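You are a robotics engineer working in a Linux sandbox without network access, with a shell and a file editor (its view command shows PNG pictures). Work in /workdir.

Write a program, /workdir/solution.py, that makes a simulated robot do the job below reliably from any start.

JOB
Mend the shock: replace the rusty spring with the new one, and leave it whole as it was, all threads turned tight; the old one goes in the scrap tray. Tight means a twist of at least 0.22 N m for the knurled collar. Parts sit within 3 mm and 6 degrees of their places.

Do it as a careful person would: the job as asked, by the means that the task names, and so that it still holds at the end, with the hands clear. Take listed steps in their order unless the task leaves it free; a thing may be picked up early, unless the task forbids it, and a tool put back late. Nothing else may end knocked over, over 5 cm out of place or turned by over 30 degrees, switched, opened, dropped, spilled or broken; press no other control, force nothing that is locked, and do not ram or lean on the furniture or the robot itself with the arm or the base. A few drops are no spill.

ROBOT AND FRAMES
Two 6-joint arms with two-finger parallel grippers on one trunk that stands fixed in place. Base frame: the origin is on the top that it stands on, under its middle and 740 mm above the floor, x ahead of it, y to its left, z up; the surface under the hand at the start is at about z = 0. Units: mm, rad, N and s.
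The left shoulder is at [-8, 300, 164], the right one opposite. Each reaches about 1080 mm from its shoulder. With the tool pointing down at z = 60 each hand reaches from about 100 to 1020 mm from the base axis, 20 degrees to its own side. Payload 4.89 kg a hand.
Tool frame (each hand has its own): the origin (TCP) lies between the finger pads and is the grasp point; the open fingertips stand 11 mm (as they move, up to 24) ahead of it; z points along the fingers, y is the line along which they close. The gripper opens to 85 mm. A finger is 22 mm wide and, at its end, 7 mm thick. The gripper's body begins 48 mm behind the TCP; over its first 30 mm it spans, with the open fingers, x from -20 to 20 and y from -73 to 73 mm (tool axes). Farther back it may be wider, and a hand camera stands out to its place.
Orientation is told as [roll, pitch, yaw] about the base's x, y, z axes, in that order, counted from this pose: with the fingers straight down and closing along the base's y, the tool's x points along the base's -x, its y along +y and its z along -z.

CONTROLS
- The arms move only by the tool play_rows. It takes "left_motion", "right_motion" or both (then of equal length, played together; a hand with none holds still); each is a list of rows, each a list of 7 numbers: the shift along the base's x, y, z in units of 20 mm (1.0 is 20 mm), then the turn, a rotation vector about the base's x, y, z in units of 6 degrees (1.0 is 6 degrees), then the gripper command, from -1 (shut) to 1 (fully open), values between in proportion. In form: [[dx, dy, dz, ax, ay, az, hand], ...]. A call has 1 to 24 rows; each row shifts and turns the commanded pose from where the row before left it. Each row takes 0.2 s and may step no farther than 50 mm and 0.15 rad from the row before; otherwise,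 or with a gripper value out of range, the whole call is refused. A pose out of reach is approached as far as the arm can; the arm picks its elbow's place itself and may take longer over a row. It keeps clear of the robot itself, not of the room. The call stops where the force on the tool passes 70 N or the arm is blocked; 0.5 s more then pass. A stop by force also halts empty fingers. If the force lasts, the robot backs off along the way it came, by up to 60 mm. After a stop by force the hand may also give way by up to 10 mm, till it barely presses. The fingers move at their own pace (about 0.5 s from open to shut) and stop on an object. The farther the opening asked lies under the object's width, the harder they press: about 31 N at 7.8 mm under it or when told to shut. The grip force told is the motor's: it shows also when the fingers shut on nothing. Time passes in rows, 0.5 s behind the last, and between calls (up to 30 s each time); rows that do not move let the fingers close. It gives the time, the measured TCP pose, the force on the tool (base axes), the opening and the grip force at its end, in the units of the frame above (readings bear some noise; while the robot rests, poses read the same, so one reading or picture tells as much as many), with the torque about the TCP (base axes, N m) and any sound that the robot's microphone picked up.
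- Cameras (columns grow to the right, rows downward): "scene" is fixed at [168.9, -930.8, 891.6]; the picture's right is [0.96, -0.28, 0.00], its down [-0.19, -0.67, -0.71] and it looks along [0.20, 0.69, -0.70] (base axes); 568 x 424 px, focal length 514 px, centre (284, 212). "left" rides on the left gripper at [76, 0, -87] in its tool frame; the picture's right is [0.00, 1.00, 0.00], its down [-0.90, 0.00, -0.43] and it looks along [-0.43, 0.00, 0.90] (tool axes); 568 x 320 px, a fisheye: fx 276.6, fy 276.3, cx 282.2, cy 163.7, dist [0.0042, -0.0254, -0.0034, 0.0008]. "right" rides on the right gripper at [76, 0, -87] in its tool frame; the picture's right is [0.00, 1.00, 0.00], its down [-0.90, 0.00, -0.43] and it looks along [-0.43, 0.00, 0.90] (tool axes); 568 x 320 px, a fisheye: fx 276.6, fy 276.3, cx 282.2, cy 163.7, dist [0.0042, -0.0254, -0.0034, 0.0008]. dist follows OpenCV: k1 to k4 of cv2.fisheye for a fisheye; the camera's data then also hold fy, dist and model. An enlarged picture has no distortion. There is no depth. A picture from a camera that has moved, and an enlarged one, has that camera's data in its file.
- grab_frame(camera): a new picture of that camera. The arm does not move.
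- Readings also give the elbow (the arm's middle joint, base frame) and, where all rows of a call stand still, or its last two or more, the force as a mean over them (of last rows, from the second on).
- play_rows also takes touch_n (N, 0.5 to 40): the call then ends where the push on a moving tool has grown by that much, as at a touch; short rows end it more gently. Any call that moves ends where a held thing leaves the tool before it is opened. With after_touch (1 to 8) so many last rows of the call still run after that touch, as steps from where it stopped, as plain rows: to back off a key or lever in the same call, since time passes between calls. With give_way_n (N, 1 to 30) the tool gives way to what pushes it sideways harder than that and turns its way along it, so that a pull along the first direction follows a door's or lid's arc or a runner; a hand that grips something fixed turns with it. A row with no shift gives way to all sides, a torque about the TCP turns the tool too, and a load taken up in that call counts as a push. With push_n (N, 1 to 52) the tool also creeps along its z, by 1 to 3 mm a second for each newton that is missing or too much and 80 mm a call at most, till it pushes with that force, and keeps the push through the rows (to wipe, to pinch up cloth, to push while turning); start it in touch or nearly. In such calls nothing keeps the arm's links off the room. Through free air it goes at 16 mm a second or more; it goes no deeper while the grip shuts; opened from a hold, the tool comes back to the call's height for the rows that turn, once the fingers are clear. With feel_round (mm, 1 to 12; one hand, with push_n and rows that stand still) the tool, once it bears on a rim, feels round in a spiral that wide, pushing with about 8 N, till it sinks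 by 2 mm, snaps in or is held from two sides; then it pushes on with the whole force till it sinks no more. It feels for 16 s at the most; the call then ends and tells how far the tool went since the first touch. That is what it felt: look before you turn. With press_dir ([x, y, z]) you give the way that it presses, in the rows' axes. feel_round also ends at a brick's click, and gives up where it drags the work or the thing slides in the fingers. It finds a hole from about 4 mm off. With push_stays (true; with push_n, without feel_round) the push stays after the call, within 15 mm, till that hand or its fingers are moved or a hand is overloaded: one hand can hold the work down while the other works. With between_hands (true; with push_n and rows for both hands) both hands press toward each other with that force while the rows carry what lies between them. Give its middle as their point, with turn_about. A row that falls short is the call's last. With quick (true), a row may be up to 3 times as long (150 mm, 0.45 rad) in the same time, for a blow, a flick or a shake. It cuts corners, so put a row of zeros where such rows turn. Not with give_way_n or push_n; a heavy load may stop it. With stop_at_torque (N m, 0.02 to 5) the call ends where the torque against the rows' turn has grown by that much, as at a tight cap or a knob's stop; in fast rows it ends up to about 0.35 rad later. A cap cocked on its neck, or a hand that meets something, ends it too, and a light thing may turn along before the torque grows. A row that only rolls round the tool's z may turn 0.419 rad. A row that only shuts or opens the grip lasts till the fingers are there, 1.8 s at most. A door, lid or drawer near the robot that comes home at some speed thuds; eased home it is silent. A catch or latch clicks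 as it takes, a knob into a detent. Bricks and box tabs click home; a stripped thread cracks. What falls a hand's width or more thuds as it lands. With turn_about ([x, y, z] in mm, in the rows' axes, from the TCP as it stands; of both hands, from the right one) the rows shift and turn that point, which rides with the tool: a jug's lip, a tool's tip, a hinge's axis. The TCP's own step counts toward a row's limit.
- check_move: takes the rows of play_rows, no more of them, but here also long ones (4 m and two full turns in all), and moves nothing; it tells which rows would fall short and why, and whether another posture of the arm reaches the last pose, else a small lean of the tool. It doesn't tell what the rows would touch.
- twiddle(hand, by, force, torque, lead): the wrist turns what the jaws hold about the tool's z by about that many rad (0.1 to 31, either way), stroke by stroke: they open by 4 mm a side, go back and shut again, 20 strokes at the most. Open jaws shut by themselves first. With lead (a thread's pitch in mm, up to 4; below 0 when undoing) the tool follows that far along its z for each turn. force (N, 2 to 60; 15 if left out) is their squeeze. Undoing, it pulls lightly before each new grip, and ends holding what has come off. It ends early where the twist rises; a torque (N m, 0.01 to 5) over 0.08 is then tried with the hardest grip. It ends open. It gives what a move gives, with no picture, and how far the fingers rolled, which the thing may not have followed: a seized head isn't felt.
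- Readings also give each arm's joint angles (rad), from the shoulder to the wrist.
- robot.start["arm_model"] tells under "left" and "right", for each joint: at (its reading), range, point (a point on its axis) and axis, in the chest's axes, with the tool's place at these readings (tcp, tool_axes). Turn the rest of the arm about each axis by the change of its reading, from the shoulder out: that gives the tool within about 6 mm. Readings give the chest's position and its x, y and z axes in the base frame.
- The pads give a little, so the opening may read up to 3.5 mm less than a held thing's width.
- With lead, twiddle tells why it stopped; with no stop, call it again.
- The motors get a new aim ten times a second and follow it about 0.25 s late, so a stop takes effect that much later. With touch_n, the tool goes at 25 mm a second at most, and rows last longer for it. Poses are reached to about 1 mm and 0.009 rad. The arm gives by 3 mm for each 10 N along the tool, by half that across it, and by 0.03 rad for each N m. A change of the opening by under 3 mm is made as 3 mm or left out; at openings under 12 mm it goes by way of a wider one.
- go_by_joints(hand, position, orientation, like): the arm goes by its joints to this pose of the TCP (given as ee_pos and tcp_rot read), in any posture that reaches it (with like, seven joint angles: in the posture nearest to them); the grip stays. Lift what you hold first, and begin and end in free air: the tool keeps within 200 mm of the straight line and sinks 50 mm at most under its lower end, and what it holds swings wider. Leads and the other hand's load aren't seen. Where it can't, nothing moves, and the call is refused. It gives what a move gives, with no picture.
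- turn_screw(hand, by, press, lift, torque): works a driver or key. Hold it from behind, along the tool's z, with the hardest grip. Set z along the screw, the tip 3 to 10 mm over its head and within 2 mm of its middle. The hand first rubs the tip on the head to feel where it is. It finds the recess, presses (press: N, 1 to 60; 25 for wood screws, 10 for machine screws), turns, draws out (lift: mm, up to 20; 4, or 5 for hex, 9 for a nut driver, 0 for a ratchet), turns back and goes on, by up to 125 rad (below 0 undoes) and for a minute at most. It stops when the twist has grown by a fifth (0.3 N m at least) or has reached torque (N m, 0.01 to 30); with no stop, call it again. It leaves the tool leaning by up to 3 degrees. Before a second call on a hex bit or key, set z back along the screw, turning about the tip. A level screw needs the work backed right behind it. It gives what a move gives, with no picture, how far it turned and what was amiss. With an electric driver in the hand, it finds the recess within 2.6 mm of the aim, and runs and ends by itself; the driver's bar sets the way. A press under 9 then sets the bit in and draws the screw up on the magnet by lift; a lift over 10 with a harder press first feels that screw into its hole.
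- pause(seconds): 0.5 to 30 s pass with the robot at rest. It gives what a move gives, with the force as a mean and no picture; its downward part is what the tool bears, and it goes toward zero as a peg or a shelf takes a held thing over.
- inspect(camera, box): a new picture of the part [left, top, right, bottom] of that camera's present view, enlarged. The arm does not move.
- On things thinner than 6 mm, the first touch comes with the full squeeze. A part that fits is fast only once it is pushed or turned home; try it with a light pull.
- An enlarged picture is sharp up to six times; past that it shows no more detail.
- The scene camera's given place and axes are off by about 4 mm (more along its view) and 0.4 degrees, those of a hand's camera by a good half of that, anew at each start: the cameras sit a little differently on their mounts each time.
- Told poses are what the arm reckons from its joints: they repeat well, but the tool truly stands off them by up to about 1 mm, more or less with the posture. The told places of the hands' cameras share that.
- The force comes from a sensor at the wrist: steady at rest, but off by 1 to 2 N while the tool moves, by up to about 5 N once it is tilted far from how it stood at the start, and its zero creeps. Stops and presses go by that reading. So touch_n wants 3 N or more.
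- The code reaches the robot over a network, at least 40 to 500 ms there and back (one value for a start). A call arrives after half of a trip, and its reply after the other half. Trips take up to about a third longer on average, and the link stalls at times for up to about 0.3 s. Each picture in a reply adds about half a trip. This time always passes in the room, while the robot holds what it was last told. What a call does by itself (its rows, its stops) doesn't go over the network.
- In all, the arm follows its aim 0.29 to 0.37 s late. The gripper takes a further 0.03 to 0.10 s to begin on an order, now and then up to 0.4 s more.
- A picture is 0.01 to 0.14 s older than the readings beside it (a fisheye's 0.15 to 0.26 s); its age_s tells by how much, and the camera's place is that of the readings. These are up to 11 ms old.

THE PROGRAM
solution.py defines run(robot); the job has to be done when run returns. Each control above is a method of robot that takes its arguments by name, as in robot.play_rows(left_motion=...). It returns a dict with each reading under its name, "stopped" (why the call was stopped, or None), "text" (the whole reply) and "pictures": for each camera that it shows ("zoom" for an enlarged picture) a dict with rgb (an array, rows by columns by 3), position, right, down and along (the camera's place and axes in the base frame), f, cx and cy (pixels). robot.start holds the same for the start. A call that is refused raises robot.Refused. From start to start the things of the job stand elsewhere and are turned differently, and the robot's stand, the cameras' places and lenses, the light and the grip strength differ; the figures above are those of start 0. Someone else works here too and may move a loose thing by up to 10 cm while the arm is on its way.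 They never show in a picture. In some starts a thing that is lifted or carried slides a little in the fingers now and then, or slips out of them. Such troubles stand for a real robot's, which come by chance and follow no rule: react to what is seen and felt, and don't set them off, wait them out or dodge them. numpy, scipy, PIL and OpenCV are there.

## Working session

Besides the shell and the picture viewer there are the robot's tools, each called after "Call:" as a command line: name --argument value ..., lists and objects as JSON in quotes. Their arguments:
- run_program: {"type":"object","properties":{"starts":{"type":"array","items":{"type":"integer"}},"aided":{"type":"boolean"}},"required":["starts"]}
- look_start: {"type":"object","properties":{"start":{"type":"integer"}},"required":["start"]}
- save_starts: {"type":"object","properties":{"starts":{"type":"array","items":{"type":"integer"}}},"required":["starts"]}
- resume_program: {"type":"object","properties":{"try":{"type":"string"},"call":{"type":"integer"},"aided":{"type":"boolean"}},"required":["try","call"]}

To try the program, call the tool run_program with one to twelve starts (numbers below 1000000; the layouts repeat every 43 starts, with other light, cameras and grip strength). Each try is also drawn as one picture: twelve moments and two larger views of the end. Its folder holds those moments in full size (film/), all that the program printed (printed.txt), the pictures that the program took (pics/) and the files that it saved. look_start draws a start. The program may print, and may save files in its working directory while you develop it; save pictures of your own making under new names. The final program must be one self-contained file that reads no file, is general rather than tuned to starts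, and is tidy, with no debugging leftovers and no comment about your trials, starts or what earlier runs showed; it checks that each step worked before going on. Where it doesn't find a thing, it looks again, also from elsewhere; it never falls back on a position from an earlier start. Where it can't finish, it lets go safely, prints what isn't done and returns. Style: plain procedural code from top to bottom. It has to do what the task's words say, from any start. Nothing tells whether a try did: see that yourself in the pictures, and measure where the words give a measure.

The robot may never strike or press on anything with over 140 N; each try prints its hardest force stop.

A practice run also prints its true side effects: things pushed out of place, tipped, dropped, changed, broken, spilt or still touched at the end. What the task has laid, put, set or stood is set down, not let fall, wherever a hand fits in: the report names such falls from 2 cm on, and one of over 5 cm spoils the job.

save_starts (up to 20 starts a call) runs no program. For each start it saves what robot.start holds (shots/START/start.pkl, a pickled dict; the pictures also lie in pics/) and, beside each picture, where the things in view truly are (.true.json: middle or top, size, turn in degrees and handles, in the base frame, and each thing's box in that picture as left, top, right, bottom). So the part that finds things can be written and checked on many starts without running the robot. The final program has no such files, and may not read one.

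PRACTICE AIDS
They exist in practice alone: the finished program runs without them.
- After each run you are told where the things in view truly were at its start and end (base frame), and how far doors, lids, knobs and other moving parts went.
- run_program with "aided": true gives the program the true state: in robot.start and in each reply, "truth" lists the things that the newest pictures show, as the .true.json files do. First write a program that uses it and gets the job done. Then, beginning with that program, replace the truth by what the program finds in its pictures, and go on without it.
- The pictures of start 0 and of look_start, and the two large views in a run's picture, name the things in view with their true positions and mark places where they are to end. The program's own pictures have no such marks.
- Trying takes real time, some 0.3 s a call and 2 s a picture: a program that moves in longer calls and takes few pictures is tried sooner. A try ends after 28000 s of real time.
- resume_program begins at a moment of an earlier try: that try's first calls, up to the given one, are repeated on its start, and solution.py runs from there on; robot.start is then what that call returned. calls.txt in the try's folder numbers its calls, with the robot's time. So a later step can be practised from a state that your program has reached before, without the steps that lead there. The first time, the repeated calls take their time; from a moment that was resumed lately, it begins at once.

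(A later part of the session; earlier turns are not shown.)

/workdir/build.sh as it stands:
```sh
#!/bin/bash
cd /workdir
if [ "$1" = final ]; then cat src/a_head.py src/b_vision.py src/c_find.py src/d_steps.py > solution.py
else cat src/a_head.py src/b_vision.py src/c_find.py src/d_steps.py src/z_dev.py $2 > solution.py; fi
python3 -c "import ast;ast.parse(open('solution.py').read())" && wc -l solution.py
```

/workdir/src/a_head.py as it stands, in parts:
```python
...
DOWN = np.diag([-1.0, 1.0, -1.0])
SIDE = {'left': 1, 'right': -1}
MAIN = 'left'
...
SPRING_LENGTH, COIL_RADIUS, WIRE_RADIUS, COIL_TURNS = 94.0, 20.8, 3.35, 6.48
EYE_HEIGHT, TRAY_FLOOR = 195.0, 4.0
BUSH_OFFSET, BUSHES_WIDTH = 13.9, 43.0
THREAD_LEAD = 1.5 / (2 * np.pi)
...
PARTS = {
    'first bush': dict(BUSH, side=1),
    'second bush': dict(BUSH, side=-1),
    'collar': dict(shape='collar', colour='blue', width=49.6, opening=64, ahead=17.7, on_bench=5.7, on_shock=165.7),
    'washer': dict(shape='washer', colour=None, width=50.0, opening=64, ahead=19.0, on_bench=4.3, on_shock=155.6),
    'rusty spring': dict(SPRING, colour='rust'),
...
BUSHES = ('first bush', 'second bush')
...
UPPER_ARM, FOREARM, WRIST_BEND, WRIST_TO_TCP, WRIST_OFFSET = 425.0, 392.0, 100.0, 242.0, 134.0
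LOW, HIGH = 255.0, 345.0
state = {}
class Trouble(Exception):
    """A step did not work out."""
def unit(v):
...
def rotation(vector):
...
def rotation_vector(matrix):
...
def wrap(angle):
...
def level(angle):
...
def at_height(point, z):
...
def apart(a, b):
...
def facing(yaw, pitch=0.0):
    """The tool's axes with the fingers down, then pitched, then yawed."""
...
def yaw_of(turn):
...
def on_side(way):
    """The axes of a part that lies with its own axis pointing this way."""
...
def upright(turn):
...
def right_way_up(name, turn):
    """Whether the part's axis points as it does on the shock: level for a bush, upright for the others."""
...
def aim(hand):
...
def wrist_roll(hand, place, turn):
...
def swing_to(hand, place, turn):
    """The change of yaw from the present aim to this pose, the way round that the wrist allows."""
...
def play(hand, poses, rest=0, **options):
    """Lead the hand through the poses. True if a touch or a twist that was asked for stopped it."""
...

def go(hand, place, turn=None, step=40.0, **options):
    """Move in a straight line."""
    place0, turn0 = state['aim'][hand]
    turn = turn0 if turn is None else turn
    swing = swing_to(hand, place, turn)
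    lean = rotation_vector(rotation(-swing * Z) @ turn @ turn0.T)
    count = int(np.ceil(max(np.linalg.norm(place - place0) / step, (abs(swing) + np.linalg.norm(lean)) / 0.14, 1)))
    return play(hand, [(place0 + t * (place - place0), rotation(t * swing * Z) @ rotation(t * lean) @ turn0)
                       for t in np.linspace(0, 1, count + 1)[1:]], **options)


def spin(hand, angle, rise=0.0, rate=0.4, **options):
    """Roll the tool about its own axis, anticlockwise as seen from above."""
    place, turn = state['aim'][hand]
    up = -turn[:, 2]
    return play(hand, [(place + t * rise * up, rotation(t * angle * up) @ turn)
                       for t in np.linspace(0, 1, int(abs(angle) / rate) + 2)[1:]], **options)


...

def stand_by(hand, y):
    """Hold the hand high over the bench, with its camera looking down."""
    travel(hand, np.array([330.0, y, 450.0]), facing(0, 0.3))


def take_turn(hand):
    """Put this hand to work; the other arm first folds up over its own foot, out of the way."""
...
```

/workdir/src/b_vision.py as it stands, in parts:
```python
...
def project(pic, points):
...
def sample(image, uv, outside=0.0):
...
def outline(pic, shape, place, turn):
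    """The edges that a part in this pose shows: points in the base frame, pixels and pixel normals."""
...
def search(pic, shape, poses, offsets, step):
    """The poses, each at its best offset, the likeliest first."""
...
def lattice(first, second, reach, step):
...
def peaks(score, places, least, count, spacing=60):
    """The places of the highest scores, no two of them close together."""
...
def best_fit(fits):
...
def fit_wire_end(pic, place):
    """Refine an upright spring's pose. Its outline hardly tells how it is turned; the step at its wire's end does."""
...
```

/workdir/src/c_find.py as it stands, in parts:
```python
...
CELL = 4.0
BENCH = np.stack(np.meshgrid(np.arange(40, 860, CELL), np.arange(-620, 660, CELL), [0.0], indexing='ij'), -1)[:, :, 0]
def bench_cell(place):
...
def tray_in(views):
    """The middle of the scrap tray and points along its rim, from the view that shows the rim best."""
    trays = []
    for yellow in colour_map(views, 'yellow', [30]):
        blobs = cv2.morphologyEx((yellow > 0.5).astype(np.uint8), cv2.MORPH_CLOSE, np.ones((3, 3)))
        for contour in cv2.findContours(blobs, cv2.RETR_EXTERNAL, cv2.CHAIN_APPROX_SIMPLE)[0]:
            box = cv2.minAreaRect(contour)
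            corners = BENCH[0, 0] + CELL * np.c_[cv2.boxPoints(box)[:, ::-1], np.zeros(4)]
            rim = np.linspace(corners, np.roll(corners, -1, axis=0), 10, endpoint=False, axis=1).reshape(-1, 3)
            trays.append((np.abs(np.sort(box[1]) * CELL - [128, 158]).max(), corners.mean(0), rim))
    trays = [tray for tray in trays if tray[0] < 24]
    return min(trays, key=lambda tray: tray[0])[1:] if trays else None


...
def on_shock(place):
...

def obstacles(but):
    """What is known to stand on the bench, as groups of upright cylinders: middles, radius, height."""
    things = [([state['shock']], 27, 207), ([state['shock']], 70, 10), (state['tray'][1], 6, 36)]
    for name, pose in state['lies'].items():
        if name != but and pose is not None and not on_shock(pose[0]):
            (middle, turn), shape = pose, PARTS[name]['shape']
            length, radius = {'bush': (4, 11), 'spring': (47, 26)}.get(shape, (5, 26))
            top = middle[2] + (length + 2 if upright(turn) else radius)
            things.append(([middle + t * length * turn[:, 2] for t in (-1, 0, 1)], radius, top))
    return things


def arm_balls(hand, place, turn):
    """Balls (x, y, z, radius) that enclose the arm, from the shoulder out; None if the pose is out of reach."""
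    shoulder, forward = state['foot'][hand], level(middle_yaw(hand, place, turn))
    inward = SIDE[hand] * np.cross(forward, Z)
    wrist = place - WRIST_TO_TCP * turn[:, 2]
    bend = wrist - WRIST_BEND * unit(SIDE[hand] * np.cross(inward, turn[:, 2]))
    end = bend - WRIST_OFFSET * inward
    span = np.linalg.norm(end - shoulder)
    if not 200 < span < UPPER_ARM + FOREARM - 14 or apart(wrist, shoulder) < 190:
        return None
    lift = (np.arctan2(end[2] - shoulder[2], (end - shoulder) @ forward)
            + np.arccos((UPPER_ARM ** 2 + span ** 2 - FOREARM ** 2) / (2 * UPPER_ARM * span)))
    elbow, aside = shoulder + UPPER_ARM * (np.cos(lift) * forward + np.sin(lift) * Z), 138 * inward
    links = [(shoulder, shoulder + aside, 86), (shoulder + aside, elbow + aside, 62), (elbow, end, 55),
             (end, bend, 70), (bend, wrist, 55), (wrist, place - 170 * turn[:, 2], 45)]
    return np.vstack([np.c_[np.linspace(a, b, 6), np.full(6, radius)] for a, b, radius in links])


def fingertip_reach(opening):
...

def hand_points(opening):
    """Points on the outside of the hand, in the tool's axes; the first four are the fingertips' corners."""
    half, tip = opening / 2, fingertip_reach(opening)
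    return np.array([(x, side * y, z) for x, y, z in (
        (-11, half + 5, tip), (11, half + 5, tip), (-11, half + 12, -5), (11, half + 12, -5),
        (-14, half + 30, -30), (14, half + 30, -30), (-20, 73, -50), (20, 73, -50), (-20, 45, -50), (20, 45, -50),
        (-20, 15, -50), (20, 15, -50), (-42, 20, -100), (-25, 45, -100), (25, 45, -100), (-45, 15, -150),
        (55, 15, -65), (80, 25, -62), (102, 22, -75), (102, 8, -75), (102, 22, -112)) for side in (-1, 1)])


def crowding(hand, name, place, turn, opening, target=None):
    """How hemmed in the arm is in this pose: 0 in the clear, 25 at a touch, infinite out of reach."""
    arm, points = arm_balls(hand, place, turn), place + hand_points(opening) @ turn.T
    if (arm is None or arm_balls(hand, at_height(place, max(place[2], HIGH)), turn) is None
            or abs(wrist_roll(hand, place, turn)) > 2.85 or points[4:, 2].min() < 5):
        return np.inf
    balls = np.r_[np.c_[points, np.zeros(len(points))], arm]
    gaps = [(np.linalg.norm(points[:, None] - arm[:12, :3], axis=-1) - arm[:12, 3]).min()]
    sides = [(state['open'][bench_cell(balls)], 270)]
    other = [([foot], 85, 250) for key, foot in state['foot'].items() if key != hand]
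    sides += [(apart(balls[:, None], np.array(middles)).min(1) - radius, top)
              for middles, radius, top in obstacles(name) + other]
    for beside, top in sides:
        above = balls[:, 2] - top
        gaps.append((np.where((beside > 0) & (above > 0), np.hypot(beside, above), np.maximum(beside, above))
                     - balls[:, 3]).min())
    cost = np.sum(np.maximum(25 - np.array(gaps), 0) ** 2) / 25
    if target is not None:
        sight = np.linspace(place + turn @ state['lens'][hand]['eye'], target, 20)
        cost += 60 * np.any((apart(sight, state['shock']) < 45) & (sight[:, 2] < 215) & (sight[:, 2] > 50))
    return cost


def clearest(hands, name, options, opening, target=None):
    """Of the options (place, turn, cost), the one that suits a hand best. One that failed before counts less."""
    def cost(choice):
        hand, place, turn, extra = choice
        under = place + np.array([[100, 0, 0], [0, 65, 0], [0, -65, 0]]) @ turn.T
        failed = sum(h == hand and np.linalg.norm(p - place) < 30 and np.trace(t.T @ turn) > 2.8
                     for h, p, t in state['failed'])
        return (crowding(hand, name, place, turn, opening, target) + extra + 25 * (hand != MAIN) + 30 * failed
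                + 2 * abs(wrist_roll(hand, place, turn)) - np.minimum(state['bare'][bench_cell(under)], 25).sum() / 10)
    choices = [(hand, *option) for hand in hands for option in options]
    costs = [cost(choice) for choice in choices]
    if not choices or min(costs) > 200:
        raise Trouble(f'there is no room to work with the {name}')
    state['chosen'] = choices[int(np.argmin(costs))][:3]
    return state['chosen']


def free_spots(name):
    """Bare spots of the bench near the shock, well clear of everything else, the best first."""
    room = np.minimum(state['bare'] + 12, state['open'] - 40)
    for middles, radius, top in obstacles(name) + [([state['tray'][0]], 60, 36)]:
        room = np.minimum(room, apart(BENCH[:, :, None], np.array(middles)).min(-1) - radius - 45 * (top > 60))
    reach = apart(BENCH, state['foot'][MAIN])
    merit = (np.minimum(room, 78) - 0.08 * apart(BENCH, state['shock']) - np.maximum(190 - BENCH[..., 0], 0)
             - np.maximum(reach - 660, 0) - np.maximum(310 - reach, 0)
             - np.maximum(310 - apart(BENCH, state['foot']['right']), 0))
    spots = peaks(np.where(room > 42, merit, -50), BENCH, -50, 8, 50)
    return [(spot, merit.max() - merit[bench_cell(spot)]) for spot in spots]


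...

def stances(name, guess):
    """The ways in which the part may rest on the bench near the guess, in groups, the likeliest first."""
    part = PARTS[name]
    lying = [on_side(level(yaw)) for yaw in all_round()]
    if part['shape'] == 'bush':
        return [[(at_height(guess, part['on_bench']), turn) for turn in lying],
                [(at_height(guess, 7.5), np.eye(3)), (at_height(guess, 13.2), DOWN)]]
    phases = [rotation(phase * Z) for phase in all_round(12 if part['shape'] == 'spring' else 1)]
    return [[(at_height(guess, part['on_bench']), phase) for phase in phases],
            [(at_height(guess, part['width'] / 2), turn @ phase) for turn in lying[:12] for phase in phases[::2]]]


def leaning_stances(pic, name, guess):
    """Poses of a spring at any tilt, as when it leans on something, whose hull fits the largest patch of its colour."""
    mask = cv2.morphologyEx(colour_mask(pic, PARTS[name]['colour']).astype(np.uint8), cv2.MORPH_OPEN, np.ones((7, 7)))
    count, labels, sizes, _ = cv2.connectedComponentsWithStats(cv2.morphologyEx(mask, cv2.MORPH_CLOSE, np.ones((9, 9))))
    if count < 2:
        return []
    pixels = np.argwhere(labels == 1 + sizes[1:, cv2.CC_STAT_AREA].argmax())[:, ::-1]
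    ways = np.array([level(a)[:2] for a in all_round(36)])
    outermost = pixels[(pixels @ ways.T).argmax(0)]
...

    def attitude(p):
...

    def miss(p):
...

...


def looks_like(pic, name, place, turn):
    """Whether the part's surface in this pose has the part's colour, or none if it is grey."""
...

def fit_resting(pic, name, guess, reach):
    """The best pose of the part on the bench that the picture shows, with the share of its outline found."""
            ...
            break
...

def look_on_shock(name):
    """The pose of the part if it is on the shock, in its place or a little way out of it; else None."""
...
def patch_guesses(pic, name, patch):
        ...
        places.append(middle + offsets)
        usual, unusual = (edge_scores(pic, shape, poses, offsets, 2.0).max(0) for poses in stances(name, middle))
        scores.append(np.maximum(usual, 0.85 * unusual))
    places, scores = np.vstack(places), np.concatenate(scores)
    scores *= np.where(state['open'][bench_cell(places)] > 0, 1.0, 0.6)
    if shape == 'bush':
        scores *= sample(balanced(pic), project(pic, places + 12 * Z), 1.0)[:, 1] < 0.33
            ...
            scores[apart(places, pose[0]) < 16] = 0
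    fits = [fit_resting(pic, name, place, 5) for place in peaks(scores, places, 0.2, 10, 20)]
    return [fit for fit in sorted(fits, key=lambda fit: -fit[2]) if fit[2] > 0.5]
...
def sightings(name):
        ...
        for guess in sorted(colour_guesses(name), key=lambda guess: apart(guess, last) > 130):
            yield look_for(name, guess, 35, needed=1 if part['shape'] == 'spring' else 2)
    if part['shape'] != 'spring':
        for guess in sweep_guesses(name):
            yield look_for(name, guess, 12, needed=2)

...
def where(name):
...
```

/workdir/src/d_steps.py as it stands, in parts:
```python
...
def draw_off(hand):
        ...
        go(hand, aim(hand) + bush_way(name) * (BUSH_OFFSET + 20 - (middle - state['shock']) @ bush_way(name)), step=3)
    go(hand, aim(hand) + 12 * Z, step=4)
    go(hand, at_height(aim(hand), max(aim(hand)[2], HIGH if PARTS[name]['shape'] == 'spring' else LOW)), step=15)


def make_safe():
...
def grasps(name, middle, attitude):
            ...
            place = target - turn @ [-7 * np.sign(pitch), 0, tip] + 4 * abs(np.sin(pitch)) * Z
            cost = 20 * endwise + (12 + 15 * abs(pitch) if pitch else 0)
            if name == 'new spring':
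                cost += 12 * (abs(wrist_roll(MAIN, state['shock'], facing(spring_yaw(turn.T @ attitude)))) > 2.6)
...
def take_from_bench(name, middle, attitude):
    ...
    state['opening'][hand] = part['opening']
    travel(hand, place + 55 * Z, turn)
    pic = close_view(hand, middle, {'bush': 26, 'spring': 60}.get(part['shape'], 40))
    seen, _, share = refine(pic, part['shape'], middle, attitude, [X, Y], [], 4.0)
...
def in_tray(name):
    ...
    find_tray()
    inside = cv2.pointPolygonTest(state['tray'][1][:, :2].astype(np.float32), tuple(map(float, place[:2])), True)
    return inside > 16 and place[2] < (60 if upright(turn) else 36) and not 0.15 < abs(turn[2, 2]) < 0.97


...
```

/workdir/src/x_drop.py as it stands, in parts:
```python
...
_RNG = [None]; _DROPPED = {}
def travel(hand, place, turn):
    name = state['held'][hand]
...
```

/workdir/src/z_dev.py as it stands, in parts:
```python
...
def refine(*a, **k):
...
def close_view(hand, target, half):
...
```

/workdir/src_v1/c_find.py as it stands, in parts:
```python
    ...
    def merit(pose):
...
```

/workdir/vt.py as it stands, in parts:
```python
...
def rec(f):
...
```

```bash
cd /workdir && python3 - <<'EOF'
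exec(open('vt.py').read())
a=np.array(Image.open('start0/pics/000_scene.png').convert('RGB'))
r=rec('runs/024_start10/view_0293.pkl'); pic=r['pic']
g=np.stack(np.meshgrid(np.arange(300,-100,-0.8),np.arange(300,-300,-0.8),[0.0],indexing='ij'),-1)[:,:,0]
im=sample(pic['rgb'],project(pic,g)).astype(np.uint8).copy()
for x in range(0,301,50): cv2.line(im,(0,int((300-x)/0.8)),(750,int((300-x)/0.8)),(0,255,0),1)
for y in range(-250,251,50): cv2.line(im,(int((300-y)/0.8),0),(int((300-y)/0.8),500),(0,255,0),1)
a=cv2.resize(a,(int(a.shape[1]*500/a.shape[0]),500))
Image.fromarray(np.hstack([a,im])).save('/tmp/m.png')
EOF
```

```text
(no output)
```

View /tmp/m.png

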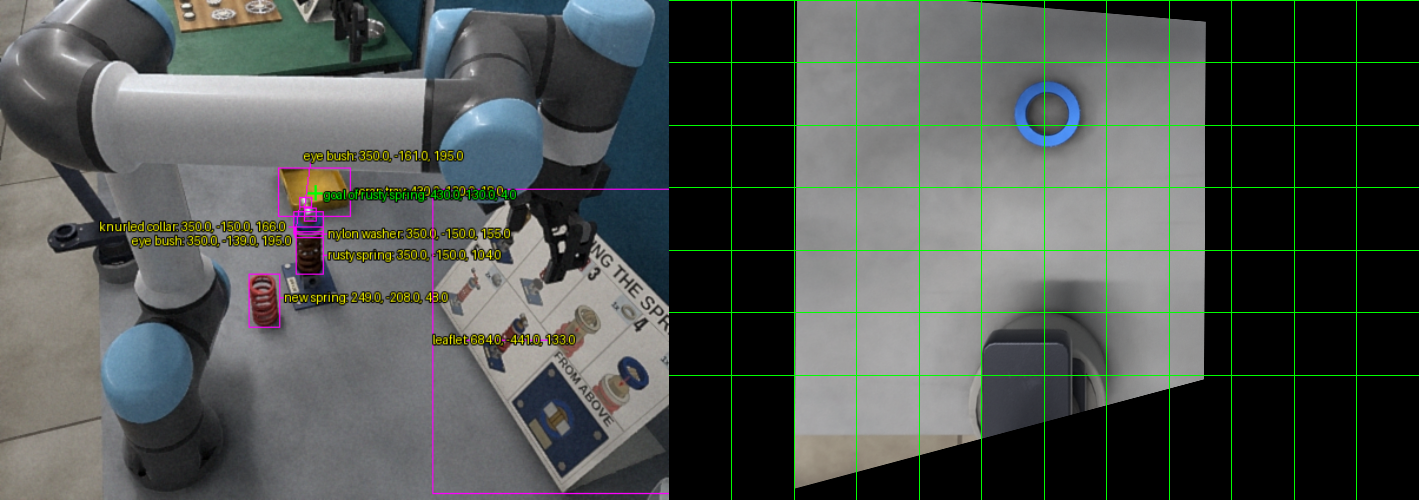

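```bash
cd /workdir && cp -r src src_v2a && python3 - <<'EOF'
def sub(path, old, new, count=1):
    s=open(path).read(); assert old in s, (path, old[:60]); open(path,'w').write(s.replace(old,new) if count==0 else s.replace(old,new,count))
def between(path, a, b, new):
    s=open(path).read(); i=s.index(a); j=s.index(b,i+1); open(path,'w').write(s[:i]+new+s[j:])
H,V,F,D=['src/%s.py'%n for n in ('a_head','b_vision','c_find','d_steps')]
sub(H,"EYE_HEIGHT, TRAY_FLOOR = 195.0, 4.0\n","EYE_HEIGHT, TRAY_FLOOR, PLATE_TOP = 195.0, 4.0, 8.0\nPLATE_CORNERS = np.array([[45.0, 59, 0], [-45, 59, 0], [-45, -59, 0], [45, -59, 0]])\n")
between(H,"def go(hand, place","def spin(",'''def path(hand, place, turn, step, bow=0.0):
    """Poses from the present aim to this one: the TCP goes in a straight line, or with a bow of 1 the wrist does."""
    place0, turn0 = state['aim'][hand]
    swing = swing_to(hand, place, turn)
    lean = rotation_vector(rotation(-swing * Z) @ turn @ turn0.T)
    angle = abs(swing) + np.linalg.norm(lean)
    count = int(np.ceil(max((np.linalg.norm(place - place0) + 1.5 * bow * WRIST_TO_TCP * angle) / step, angle / 0.14, 1)))
    poses = []
    for t in np.linspace(0, 1, count + 1)[1:]:
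        now = rotation(t * swing * Z) @ rotation(t * lean) @ turn0
        bulge = at_height((now - turn0 - t * (turn - turn0))[:, 2], 0)
        poses.append((place0 + t * (place - place0) + bow * WRIST_TO_TCP * bulge, now))
    return poses


def go(hand, place, turn=None, step=40.0, **options):
    """Move in a straight line."""
    return play(hand, path(hand, place, state['aim'][hand][1] if turn is None else turn, step), **options)


''')
between(H,"def travel(","def stand_by(",'''def travel(hand, place, turn, feel=False):
    """Go up, across above everything on the bench, and down; if asked, feeling for a touch on the way down."""
    name, (place0, turn0) = state['held'][hand], state['aim'][hand]
    leaning = max(turn[2, 2], turn0[2, 2]) > -0.97
    hemmed_in = state['open'][bench_cell(np.linspace(place0, place, 8))].min() < 130
    height = HIGH if leaning or hemmed_in or (name and PARTS[name]['shape'] == 'spring') else LOW
    if apart(place0, place) < 25 and np.linalg.norm(rotation_vector(turn @ turn0.T)) < 0.2 and not feel:
        height = max(place[2], place0[2])
    if place0[2] < height - 1:
        go(hand, at_height(place0, height))
    swing = swing_to(hand, aim(hand), turn)
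    if not name and apart(place0, place) < 25 and abs(swing) > 0.5 and turn0[2, 2] < -0.9999:
        spin(hand, swing)
    paths = [path(hand, at_height(place, max(height, place[2])), turn, 40.0, bow) for bow in (0.0, 1.0)]
    play(hand, min(paths, key=lambda poses: np.mean([arm_balls(hand, *pose) is None for pose in poses])))
    if height > place[2] + 0.01 and (go(hand, place, step=5, touch_n=8) if feel else go(hand, place, step=25)):
        raise Trouble(f'the {hand} hand met something on its way down')


''')
# ---- floors, obstacles
between(F,"def obstacles(but):","def arm_balls(",'''def border(corners, count):
    return np.linspace(corners, np.roll(corners, -1, axis=0), count, endpoint=False, axis=1).reshape(-1, 3)


def plate(scale=1.0):
    """The corners of the plate that the shock stands on."""
    return state['shock'] + scale * PLATE_CORNERS @ rotation(state['shock yaw'] * Z).T


def depth_in(rim, place):
    return cv2.pointPolygonTest(rim[:, :2].astype(np.float32), (float(place[0]), float(place[1])), True)


def floors(place, margin):
    """The heights of the surfaces that lie within this margin of the place, the one right under it first."""
    depths = {PLATE_TOP: depth_in(plate(), place), TRAY_FLOOR: depth_in(state['tray'][1], place)}
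    depths[0.0] = -max(depths.values())
    return sorted((height for height in depths if depths[height] >= -margin), key=depths.get, reverse=True)


def obstacles(but):
    """What is known to stand on the bench, as groups of upright cylinders: middles, radius, height."""
    things = [([state['shock']], 27.5, 207), (border(plate(0.92), 14), 4.5, PLATE_TOP), (plate(0.8), 7, 13),
              (state['tray'][1], 6, 36)]
    for name, pose in state['lies'].items():
        if name != but and pose is not None and not on_shock(pose[0]):
            (middle, turn), shape = pose, PARTS[name]['shape']
            length, radius = {'bush': (4, 11), 'spring': (47, 26)}.get(shape, (5, 26))
            top = middle[2] + (length + 2 if upright(turn) else radius)
            things.append(([middle + t * length * turn[:, 2] for t in (-1, 0, 1)], radius, top))
    return things


''')
sub(F,"    if not 200 < span < UPPER_ARM + FOREARM - 14 or apart(wrist, shoulder) < 190:\n",
"    by_trunk = apart(np.linspace(place, wrist, 4), np.zeros(2)).min() < 125\n    if not 200 < span < UPPER_ARM + FOREARM - 14 or apart(wrist, shoulder) < 190 or by_trunk:\n")
sub(F,"            rim = np.linspace(corners, np.roll(corners, -1, axis=0), 10, endpoint=False, axis=1).reshape(-1, 3)\n            trays.append((np.abs(np.sort(box[1]) * CELL - [128, 158]).max(), corners.mean(0), rim))",
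"            trays.append((np.abs(np.sort(box[1]) * CELL - [128, 158]).max(), corners.mean(0), border(corners, 14)))")
between(F,"def hand_points(","def clearest(",'''def hand_points(opening):
    """Points on the outside of the hand, in the tool's axes; the first four are the fingertips' corners."""
    half, tip = opening / 2, fingertip_reach(opening)
    fingers = [(x * width, y * (half + out), z) for width, out, z in
               ((11, 5, tip), (11, 12, -5), (14, 30, -30), (11, 1, -5), (14, 10, -30)) for x in (-1, 1) for y in (-1, 1)]
    bars = [(-20, 73, -50), (20, 73, -50), (-42, 20, -100), (-25, 45, -100), (25, 45, -100), (-45, 15, -150),
            (55, 15, -65), (80, 25, -62), (102, 22, -75), (102, 22, -112)]
    return np.array(fingers + [(x, y, z) for x, width, z in bars for y in np.linspace(-width, width, 2 + width // 7)])


def crowding(hand, name, place, turn, opening, target=None):
    """How hemmed in the arm is in this pose: 0 in the clear, 25 at a touch, infinite out of reach or in the shock."""
    arm, points = arm_balls(hand, place, turn), place + hand_points(opening) @ turn.T
    if (arm is None or arm_balls(hand, at_height(place, max(place[2], HIGH)), turn) is None
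            or abs(wrist_roll(hand, place, turn)) > 2.85 or points[4:, 2].min() < 5):
        return np.inf
    balls = np.r_[np.c_[points, np.zeros(len(points))], arm]
    other = [([foot], 85, 250) for key, foot in state['foot'].items() if key != hand]
    sides = [(apart(balls[:, None], np.array(middles)).min(1) - radius, top)
             for middles, radius, top in obstacles(name) + other] + [(state['open'][bench_cell(balls)], 270)]
    gaps = []
    for beside, top in sides:
        above = balls[:, 2] - top
        gaps.append((np.where((beside > 0) & (above > 0), np.hypot(beside, above), np.maximum(beside, above))
                     - balls[:, 3]).min())
    if gaps[0] < 1.5:
        return np.inf
    gaps = np.array(gaps + [(np.linalg.norm(points[:, None] - arm[:12, :3], axis=-1) - arm[:12, 3]).min()])
    weights = np.r_[1, 0.2, 0.2, np.ones(len(gaps) - 3)]
    cost = weights @ np.maximum(25 - gaps, 0) ** 2 / 25 + 10 * np.maximum(-gaps, 0).sum()
    if target is not None:
        sight = np.linspace(place + turn @ state['lens'][hand]['eye'], target, 20)
        cost += 60 * np.any((apart(sight, state['shock']) < 45) & (sight[:, 2] < 215) & (sight[:, 2] > 50))
    return cost


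''')
sub(F,"obstacles(name) + [([state['tray'][0]], 60, 36)]:","obstacles(name) + [([state['tray'][0]], 60, 36), ([state['shock']], 70, 10)]:")
sub(F,"""    spots = peaks(np.where(room > 42, merit, -50), BENCH, -50, 8, 50)
    return [(spot, merit.max() - merit[bench_cell(spot)]) for spot in spots]
""","""    spots = []
    for spot in peaks(np.where(room > 42, merit, -50), BENCH, -50, 10, 50):
        place = spot + (PARTS[name]['on_bench'] + PARTS[name]['ahead']) * Z
        retake = min(crowding(MAIN, name, place, facing(yaw), PARTS[name]['opening']) for yaw in all_round(6))
        spots.append((spot, merit.max() - merit[bench_cell(spot)] + min(4 * retake, 80)))
    return spots
""")
sub(F,'"""Bare spots of the bench near the shock, well clear of everything else, the best first."""','"""Bare spots of the bench near the shock, from which the left hand can take the part again, with their costs."""')
between(F,"def stances(","def leaning_stances(",'''def stances(name, under):
    """The ways in which the part may rest on this point of a surface, in groups, the likeliest first."""
    part = PARTS[name]
    lying = [on_side(level(yaw)) for yaw in all_round()]
    if part['shape'] == 'bush':
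        return [[(under + part['on_bench'] * Z, turn) for turn in lying],
                [(under + 7.5 * Z, np.eye(3)), (under + 13.2 * Z, DOWN)]]
    phases = [rotation(phase * Z) for phase in all_round(12 if part['shape'] == 'spring' else 1)]
    others = [(under + part['width'] / 2 * Z, turn @ phase) for turn in lying[:12] for phase in phases[::2]]
    if part['shape'] != 'spring':
        others += [(under + (part['on_bench'] * np.cos(tilt) + 25 * np.sin(tilt)) * Z, rotation(tilt * level(yaw)))
                   for tilt, count in ((0.3, 6), (0.7, 10), (1.15, 14)) for yaw in all_round(count)]
    return [[(under + part['on_bench'] * Z, phase) for phase in phases], others]


''')
between(F,"def fit_resting(","def look_on_shock(",'''def is_smooth(pic, place, turn):
    """Whether the picture shows no sharp edges within a bush's outline, as print or a drawing would."""
    uv = outline(pic, 'bush', place, turn)[1]
    inner = (uv[::7, None] + uv[::5]).reshape(-1, 2) / 2
    margin = max(1.3 * pic['f'][0] / np.linalg.norm(place - pic['eye']), 3)
    inner = inner[apart(inner[:, None], uv).min(1) > margin]
    if len(inner) < 10:
        return True
    gx, gy = (sample(slope, inner) for slope in pic['slopes'])
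    return np.percentile(np.sqrt((gx ** 2 + gy ** 2).mean(-1)), 90) < 17


def fit_resting(pic, name, guess, reach):
    """The best pose of the part on the bench that the picture shows, with the share of its outline found."""
    shape, best = PARTS[name]['shape'], (guess, np.eye(3), 0.0)
    step, count = {'bush': (1.25, 12), 'spring': (2.5, 4)}.get(shape, (2.0, 4))
    if shape == 'spring':
        best = best_fit([best] + [refine(pic, shape, place, turn, [X, Y, Z], [X, Y, Z])
                                  for place, turn in leaning_stances(pic, name, guess)])
    heights = floors(guess, 0 if shape == 'spring' else reach)
    for groups in zip(*[stances(name, at_height(guess, height)) for height in heights]):
        if best[2] > (0.65 if shape == 'spring' else 0.78):
            break
        for poses in groups:
            for place, turn in search(pic, shape, poses, lattice(X, Y, reach, step), step)[:count]:
                spins = ([] if upright(turn) else [Z]) + ([turn[:, 2]] if shape == 'spring' else [])
                fit = refine(pic, shape, place, turn, [X, Y], spins)
                if fit[2] < 0.8:
                    raised = refine(pic, shape, fit[0], fit[1], [X, Y, Z], [X, Y, Z], 4.0)
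                    if raised[2] > fit[2] + 0.1 and -4 < raised[0][2] - place[2] < 20:
                        fit = raised
                floating = shape == 'bush' and not -3 < fit[0][2] - floors(fit[0], 0)[0] - 9.3 < 7
                if (fit[2] > best[2] and not floating and looks_like(pic, name, *fit[:2])
                        and (shape != 'bush' or is_smooth(pic, *fit[:2]))):
                    best = fit
    if shape == 'spring' and best[2] > 0.4 and abs(best[1][2, 2]) > 0.998:
        best = fit_wire_end(pic, best[0])
    return best


def look_for(name, guess, reach, expected=True):
    """Hover over the guess and measure the part's pose; None if it is not there.

    One good picture will do where the part is expected; otherwise two from different sides have to agree.
    """
    spring, yaws, fits = PARTS[name]['shape'] == 'spring', [], []
    for _ in range(5):
        target, height = at_height(guess, 45 if spring else 10), 165 if spring else 125
        options = [(target - (height + rise - target[2]) * turn[:, 2], turn,
                    rise / 8 + 40 * abs(pitch) + 40 * sum(abs(wrap(yaw - y)) < 1.0 for y in yaws))
                   for yaw in all_round(12) for pitch in (0, 0.5, -0.5) for turn in [facing(yaw, pitch)]
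                   for rise in (0, 115)]
        hand, place, turn = clearest(SIDE, name, options, 85 + reach, target)
        take_turn(hand)
        state['opening'][hand] = 85
        travel(hand, place, turn)
        fit = fit_resting(close_view(hand, target, reach + (50 if spring else 28)), name, guess, reach)
        if fit[2] < 0.42:
            break
        if apart(fit[0], guess) < 12:
            if expected and fit[2] > (0.68 if spring else 0.76) and (spring or right_way_up(name, fit[1])):
                return fit[:2]
            for other, yaw in zip(fits, yaws):
                if (np.linalg.norm(other[0] - fit[0]) < 4.5 and abs(other[1][:, 2] @ fit[1][:, 2]) > 0.98
                        and abs(wrap(yaw - yaw_of(turn))) > 0.9 and other[2] + fit[2] > (1.0 if spring else 1.2)):
                    return best_fit([other, fit])[:2]
            fits.append(fit)
            yaws.append(yaw_of(turn))
        guess, reach = fit[0], 10
    if fits and best_fit(fits)[2] > (0.5 if spring else 0.7 if expected else 0.85):
        return best_fit(fits)[:2]
    return None


''')
sub(F,"for poses in stances(name, middle))\n        scores.append(np.maximum(usual, 0.85 * unusual))","for poses in stances(name, middle))\n        scores.append(np.maximum(usual, 0.9 * unusual))")
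sub(F,"    scores *= np.where(state['open'][bench_cell(places)] > 0, 1.0, 0.6)\n","    scores *= np.where(state['open'][bench_cell(places)] > 0, 1.0, 0.6) * (apart(places, np.zeros(2)) > 100)\n")
sub(F,"fits = [fit_resting(pic, name, place, 5) for place","fits = [fit_resting(pic, name, place, 7) for place")
sub(F,"yield look_for(name, guess, 35, needed=1 if part['shape'] == 'spring' else 2)","yield look_for(name, guess, 35, expected=part['shape'] == 'spring')")
sub(F,"yield look_for(name, guess, 12, needed=2)","yield look_for(name, guess, 12, expected=False)")
# ---- steps
sub(D,"""            cost = 20 * endwise + (12 + 15 * abs(pitch) if pitch else 0)
""","""            cost = (20 * endwise if name in BUSHES else 60 * abs(turn[:, 1] @ axis)) + (12 + 15 * abs(pitch)) * bool(pitch)
""")
sub(D,"    travel(hand, place + 55 * Z, turn)\n","    travel(hand, place + 55 * Z, turn, feel=crowding(hand, name, place + 55 * Z, turn, part['opening']) > 6)\n")
sub(D,"""    go(hand, aim(hand) + 12 * Z, step=4)
    go(hand, aim(hand) + 45 * Z, step=15)
    return hand
""","""    outward = at_height(middle - state['shock'], 0)
    go(hand, aim(hand) + 12 * Z + unit(outward) * max(35 + part['width'] / 2 - np.linalg.norm(outward), 0), step=4)
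    go(hand, aim(hand) + 45 * Z, step=15)
    return hand
""")
sub(D,"""    inside = cv2.pointPolygonTest(state['tray'][1][:, :2].astype(np.float32), tuple(map(float, place[:2])), True)
    return inside > 16 and place[2] < (60 if upright(turn) else 36) and not 0.15 < abs(turn[2, 2]) < 0.97
""","""    return (depth_in(state['tray'][1], place) > 16 and place[2] < (60 if upright(turn) else 36)
            and not 0.15 < abs(turn[2, 2]) < 0.97)
""")
EOF
./build.sh dev src/x_drop.py; python3 lint.py; ./build.sh final; python3 lint.py
(python3 /tmp/t7.py 0 & python3 /tmp/t7.py 1; wait); python3 /tmp/t8.py
```

```text
1693 solution.py
unused []
long [211, 696, 1208, 1606, 1607, 1608, 1612, 1633, 1634, 1636, 1640, 1641, 1650, 1652, 1657, 1663, 1680]
1583 solution.py
unused ['run']
long [211, 696, 1208]
178
186
bush true 79 share [0.53 0.67 0.8  0.89 0.94] stray [0.14 0.21 0.41 0.74 0.79] abs [1.4 2.1 3.  8.9 9.3]
bush off 1 share [0.53 0.53 0.53 0.53 0.53] stray [0.19 0.19 0.19 0.19 0.19] abs [1.8 1.8 1.8 1.8 1.8]
bush false 34 share [0.43 0.44 0.52 0.57 0.65] stray [0.15 0.78 0.88 1.16 1.24] abs [ 1.3  2.8 19.9 28.5 32.5]
washer true 32 share [0.76 0.93 0.95 0.98 0.99] stray [0.08 0.09 0.12 0.14 0.18] abs [0.9 0.9 1.1 1.3 1.5]
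washer off 4 share [0.63 0.65 0.76 0.93 0.98] stray [0.1  0.1  0.11 0.2  0.24] abs [1.  1.1 1.2 1.3 1.4]
washer false 11 share [0.53 0.55 0.6  0.79 0.98] stray [0.03 0.07 0.12 0.3  0.43] abs [0.3 0.3 0.5 1.3 2.6]
collar true 24 share [0.78 0.86 0.92 0.94 0.97] stray [0.24 0.24 0.27 0.51 0.83] abs [0.9 1.  1.2 3.1 3.5]
collar false 3 share [0.45 0.45 0.46 0.48 0.48] stray [0.04 0.07 0.19 1.05 1.27] abs [0.4 0.6 1.4 2.7 3.1]
```

```bash
cd /workdir && ls && cat build.sh && wc -l src/*.py solution.py && python3 lint.py
```

```text
build.sh
e1.py
lg.sh
lib.py
lint.py
mont.py
pics
runs
shots
solution.py
src
src_v1
src_v2a
start0
sv.py
t1.py
t2.py
t3.py
tab.py
vt.py
#!/bin/bash
cd /workdir
if [ "$1" = final ]; then cat src/a_head.py src/b_vision.py src/c_find.py src/d_steps.py > solution.py
else cat src/a_head.py src/b_vision.py src/c_find.py src/d_steps.py src/z_dev.py $2 > solution.py; fi
python3 -c "import ast;ast.parse(open('solution.py').read())" && wc -l solution.py
   282 src/a_head.py
   248 src/b_vision.py
   519 src/c_find.py
   534 src/d_steps.py
    23 src/x_drop.py
    87 src/z_dev.py
  1583 solution.py
  3276 total
unused ['run']
long [211, 696, 1208]
```

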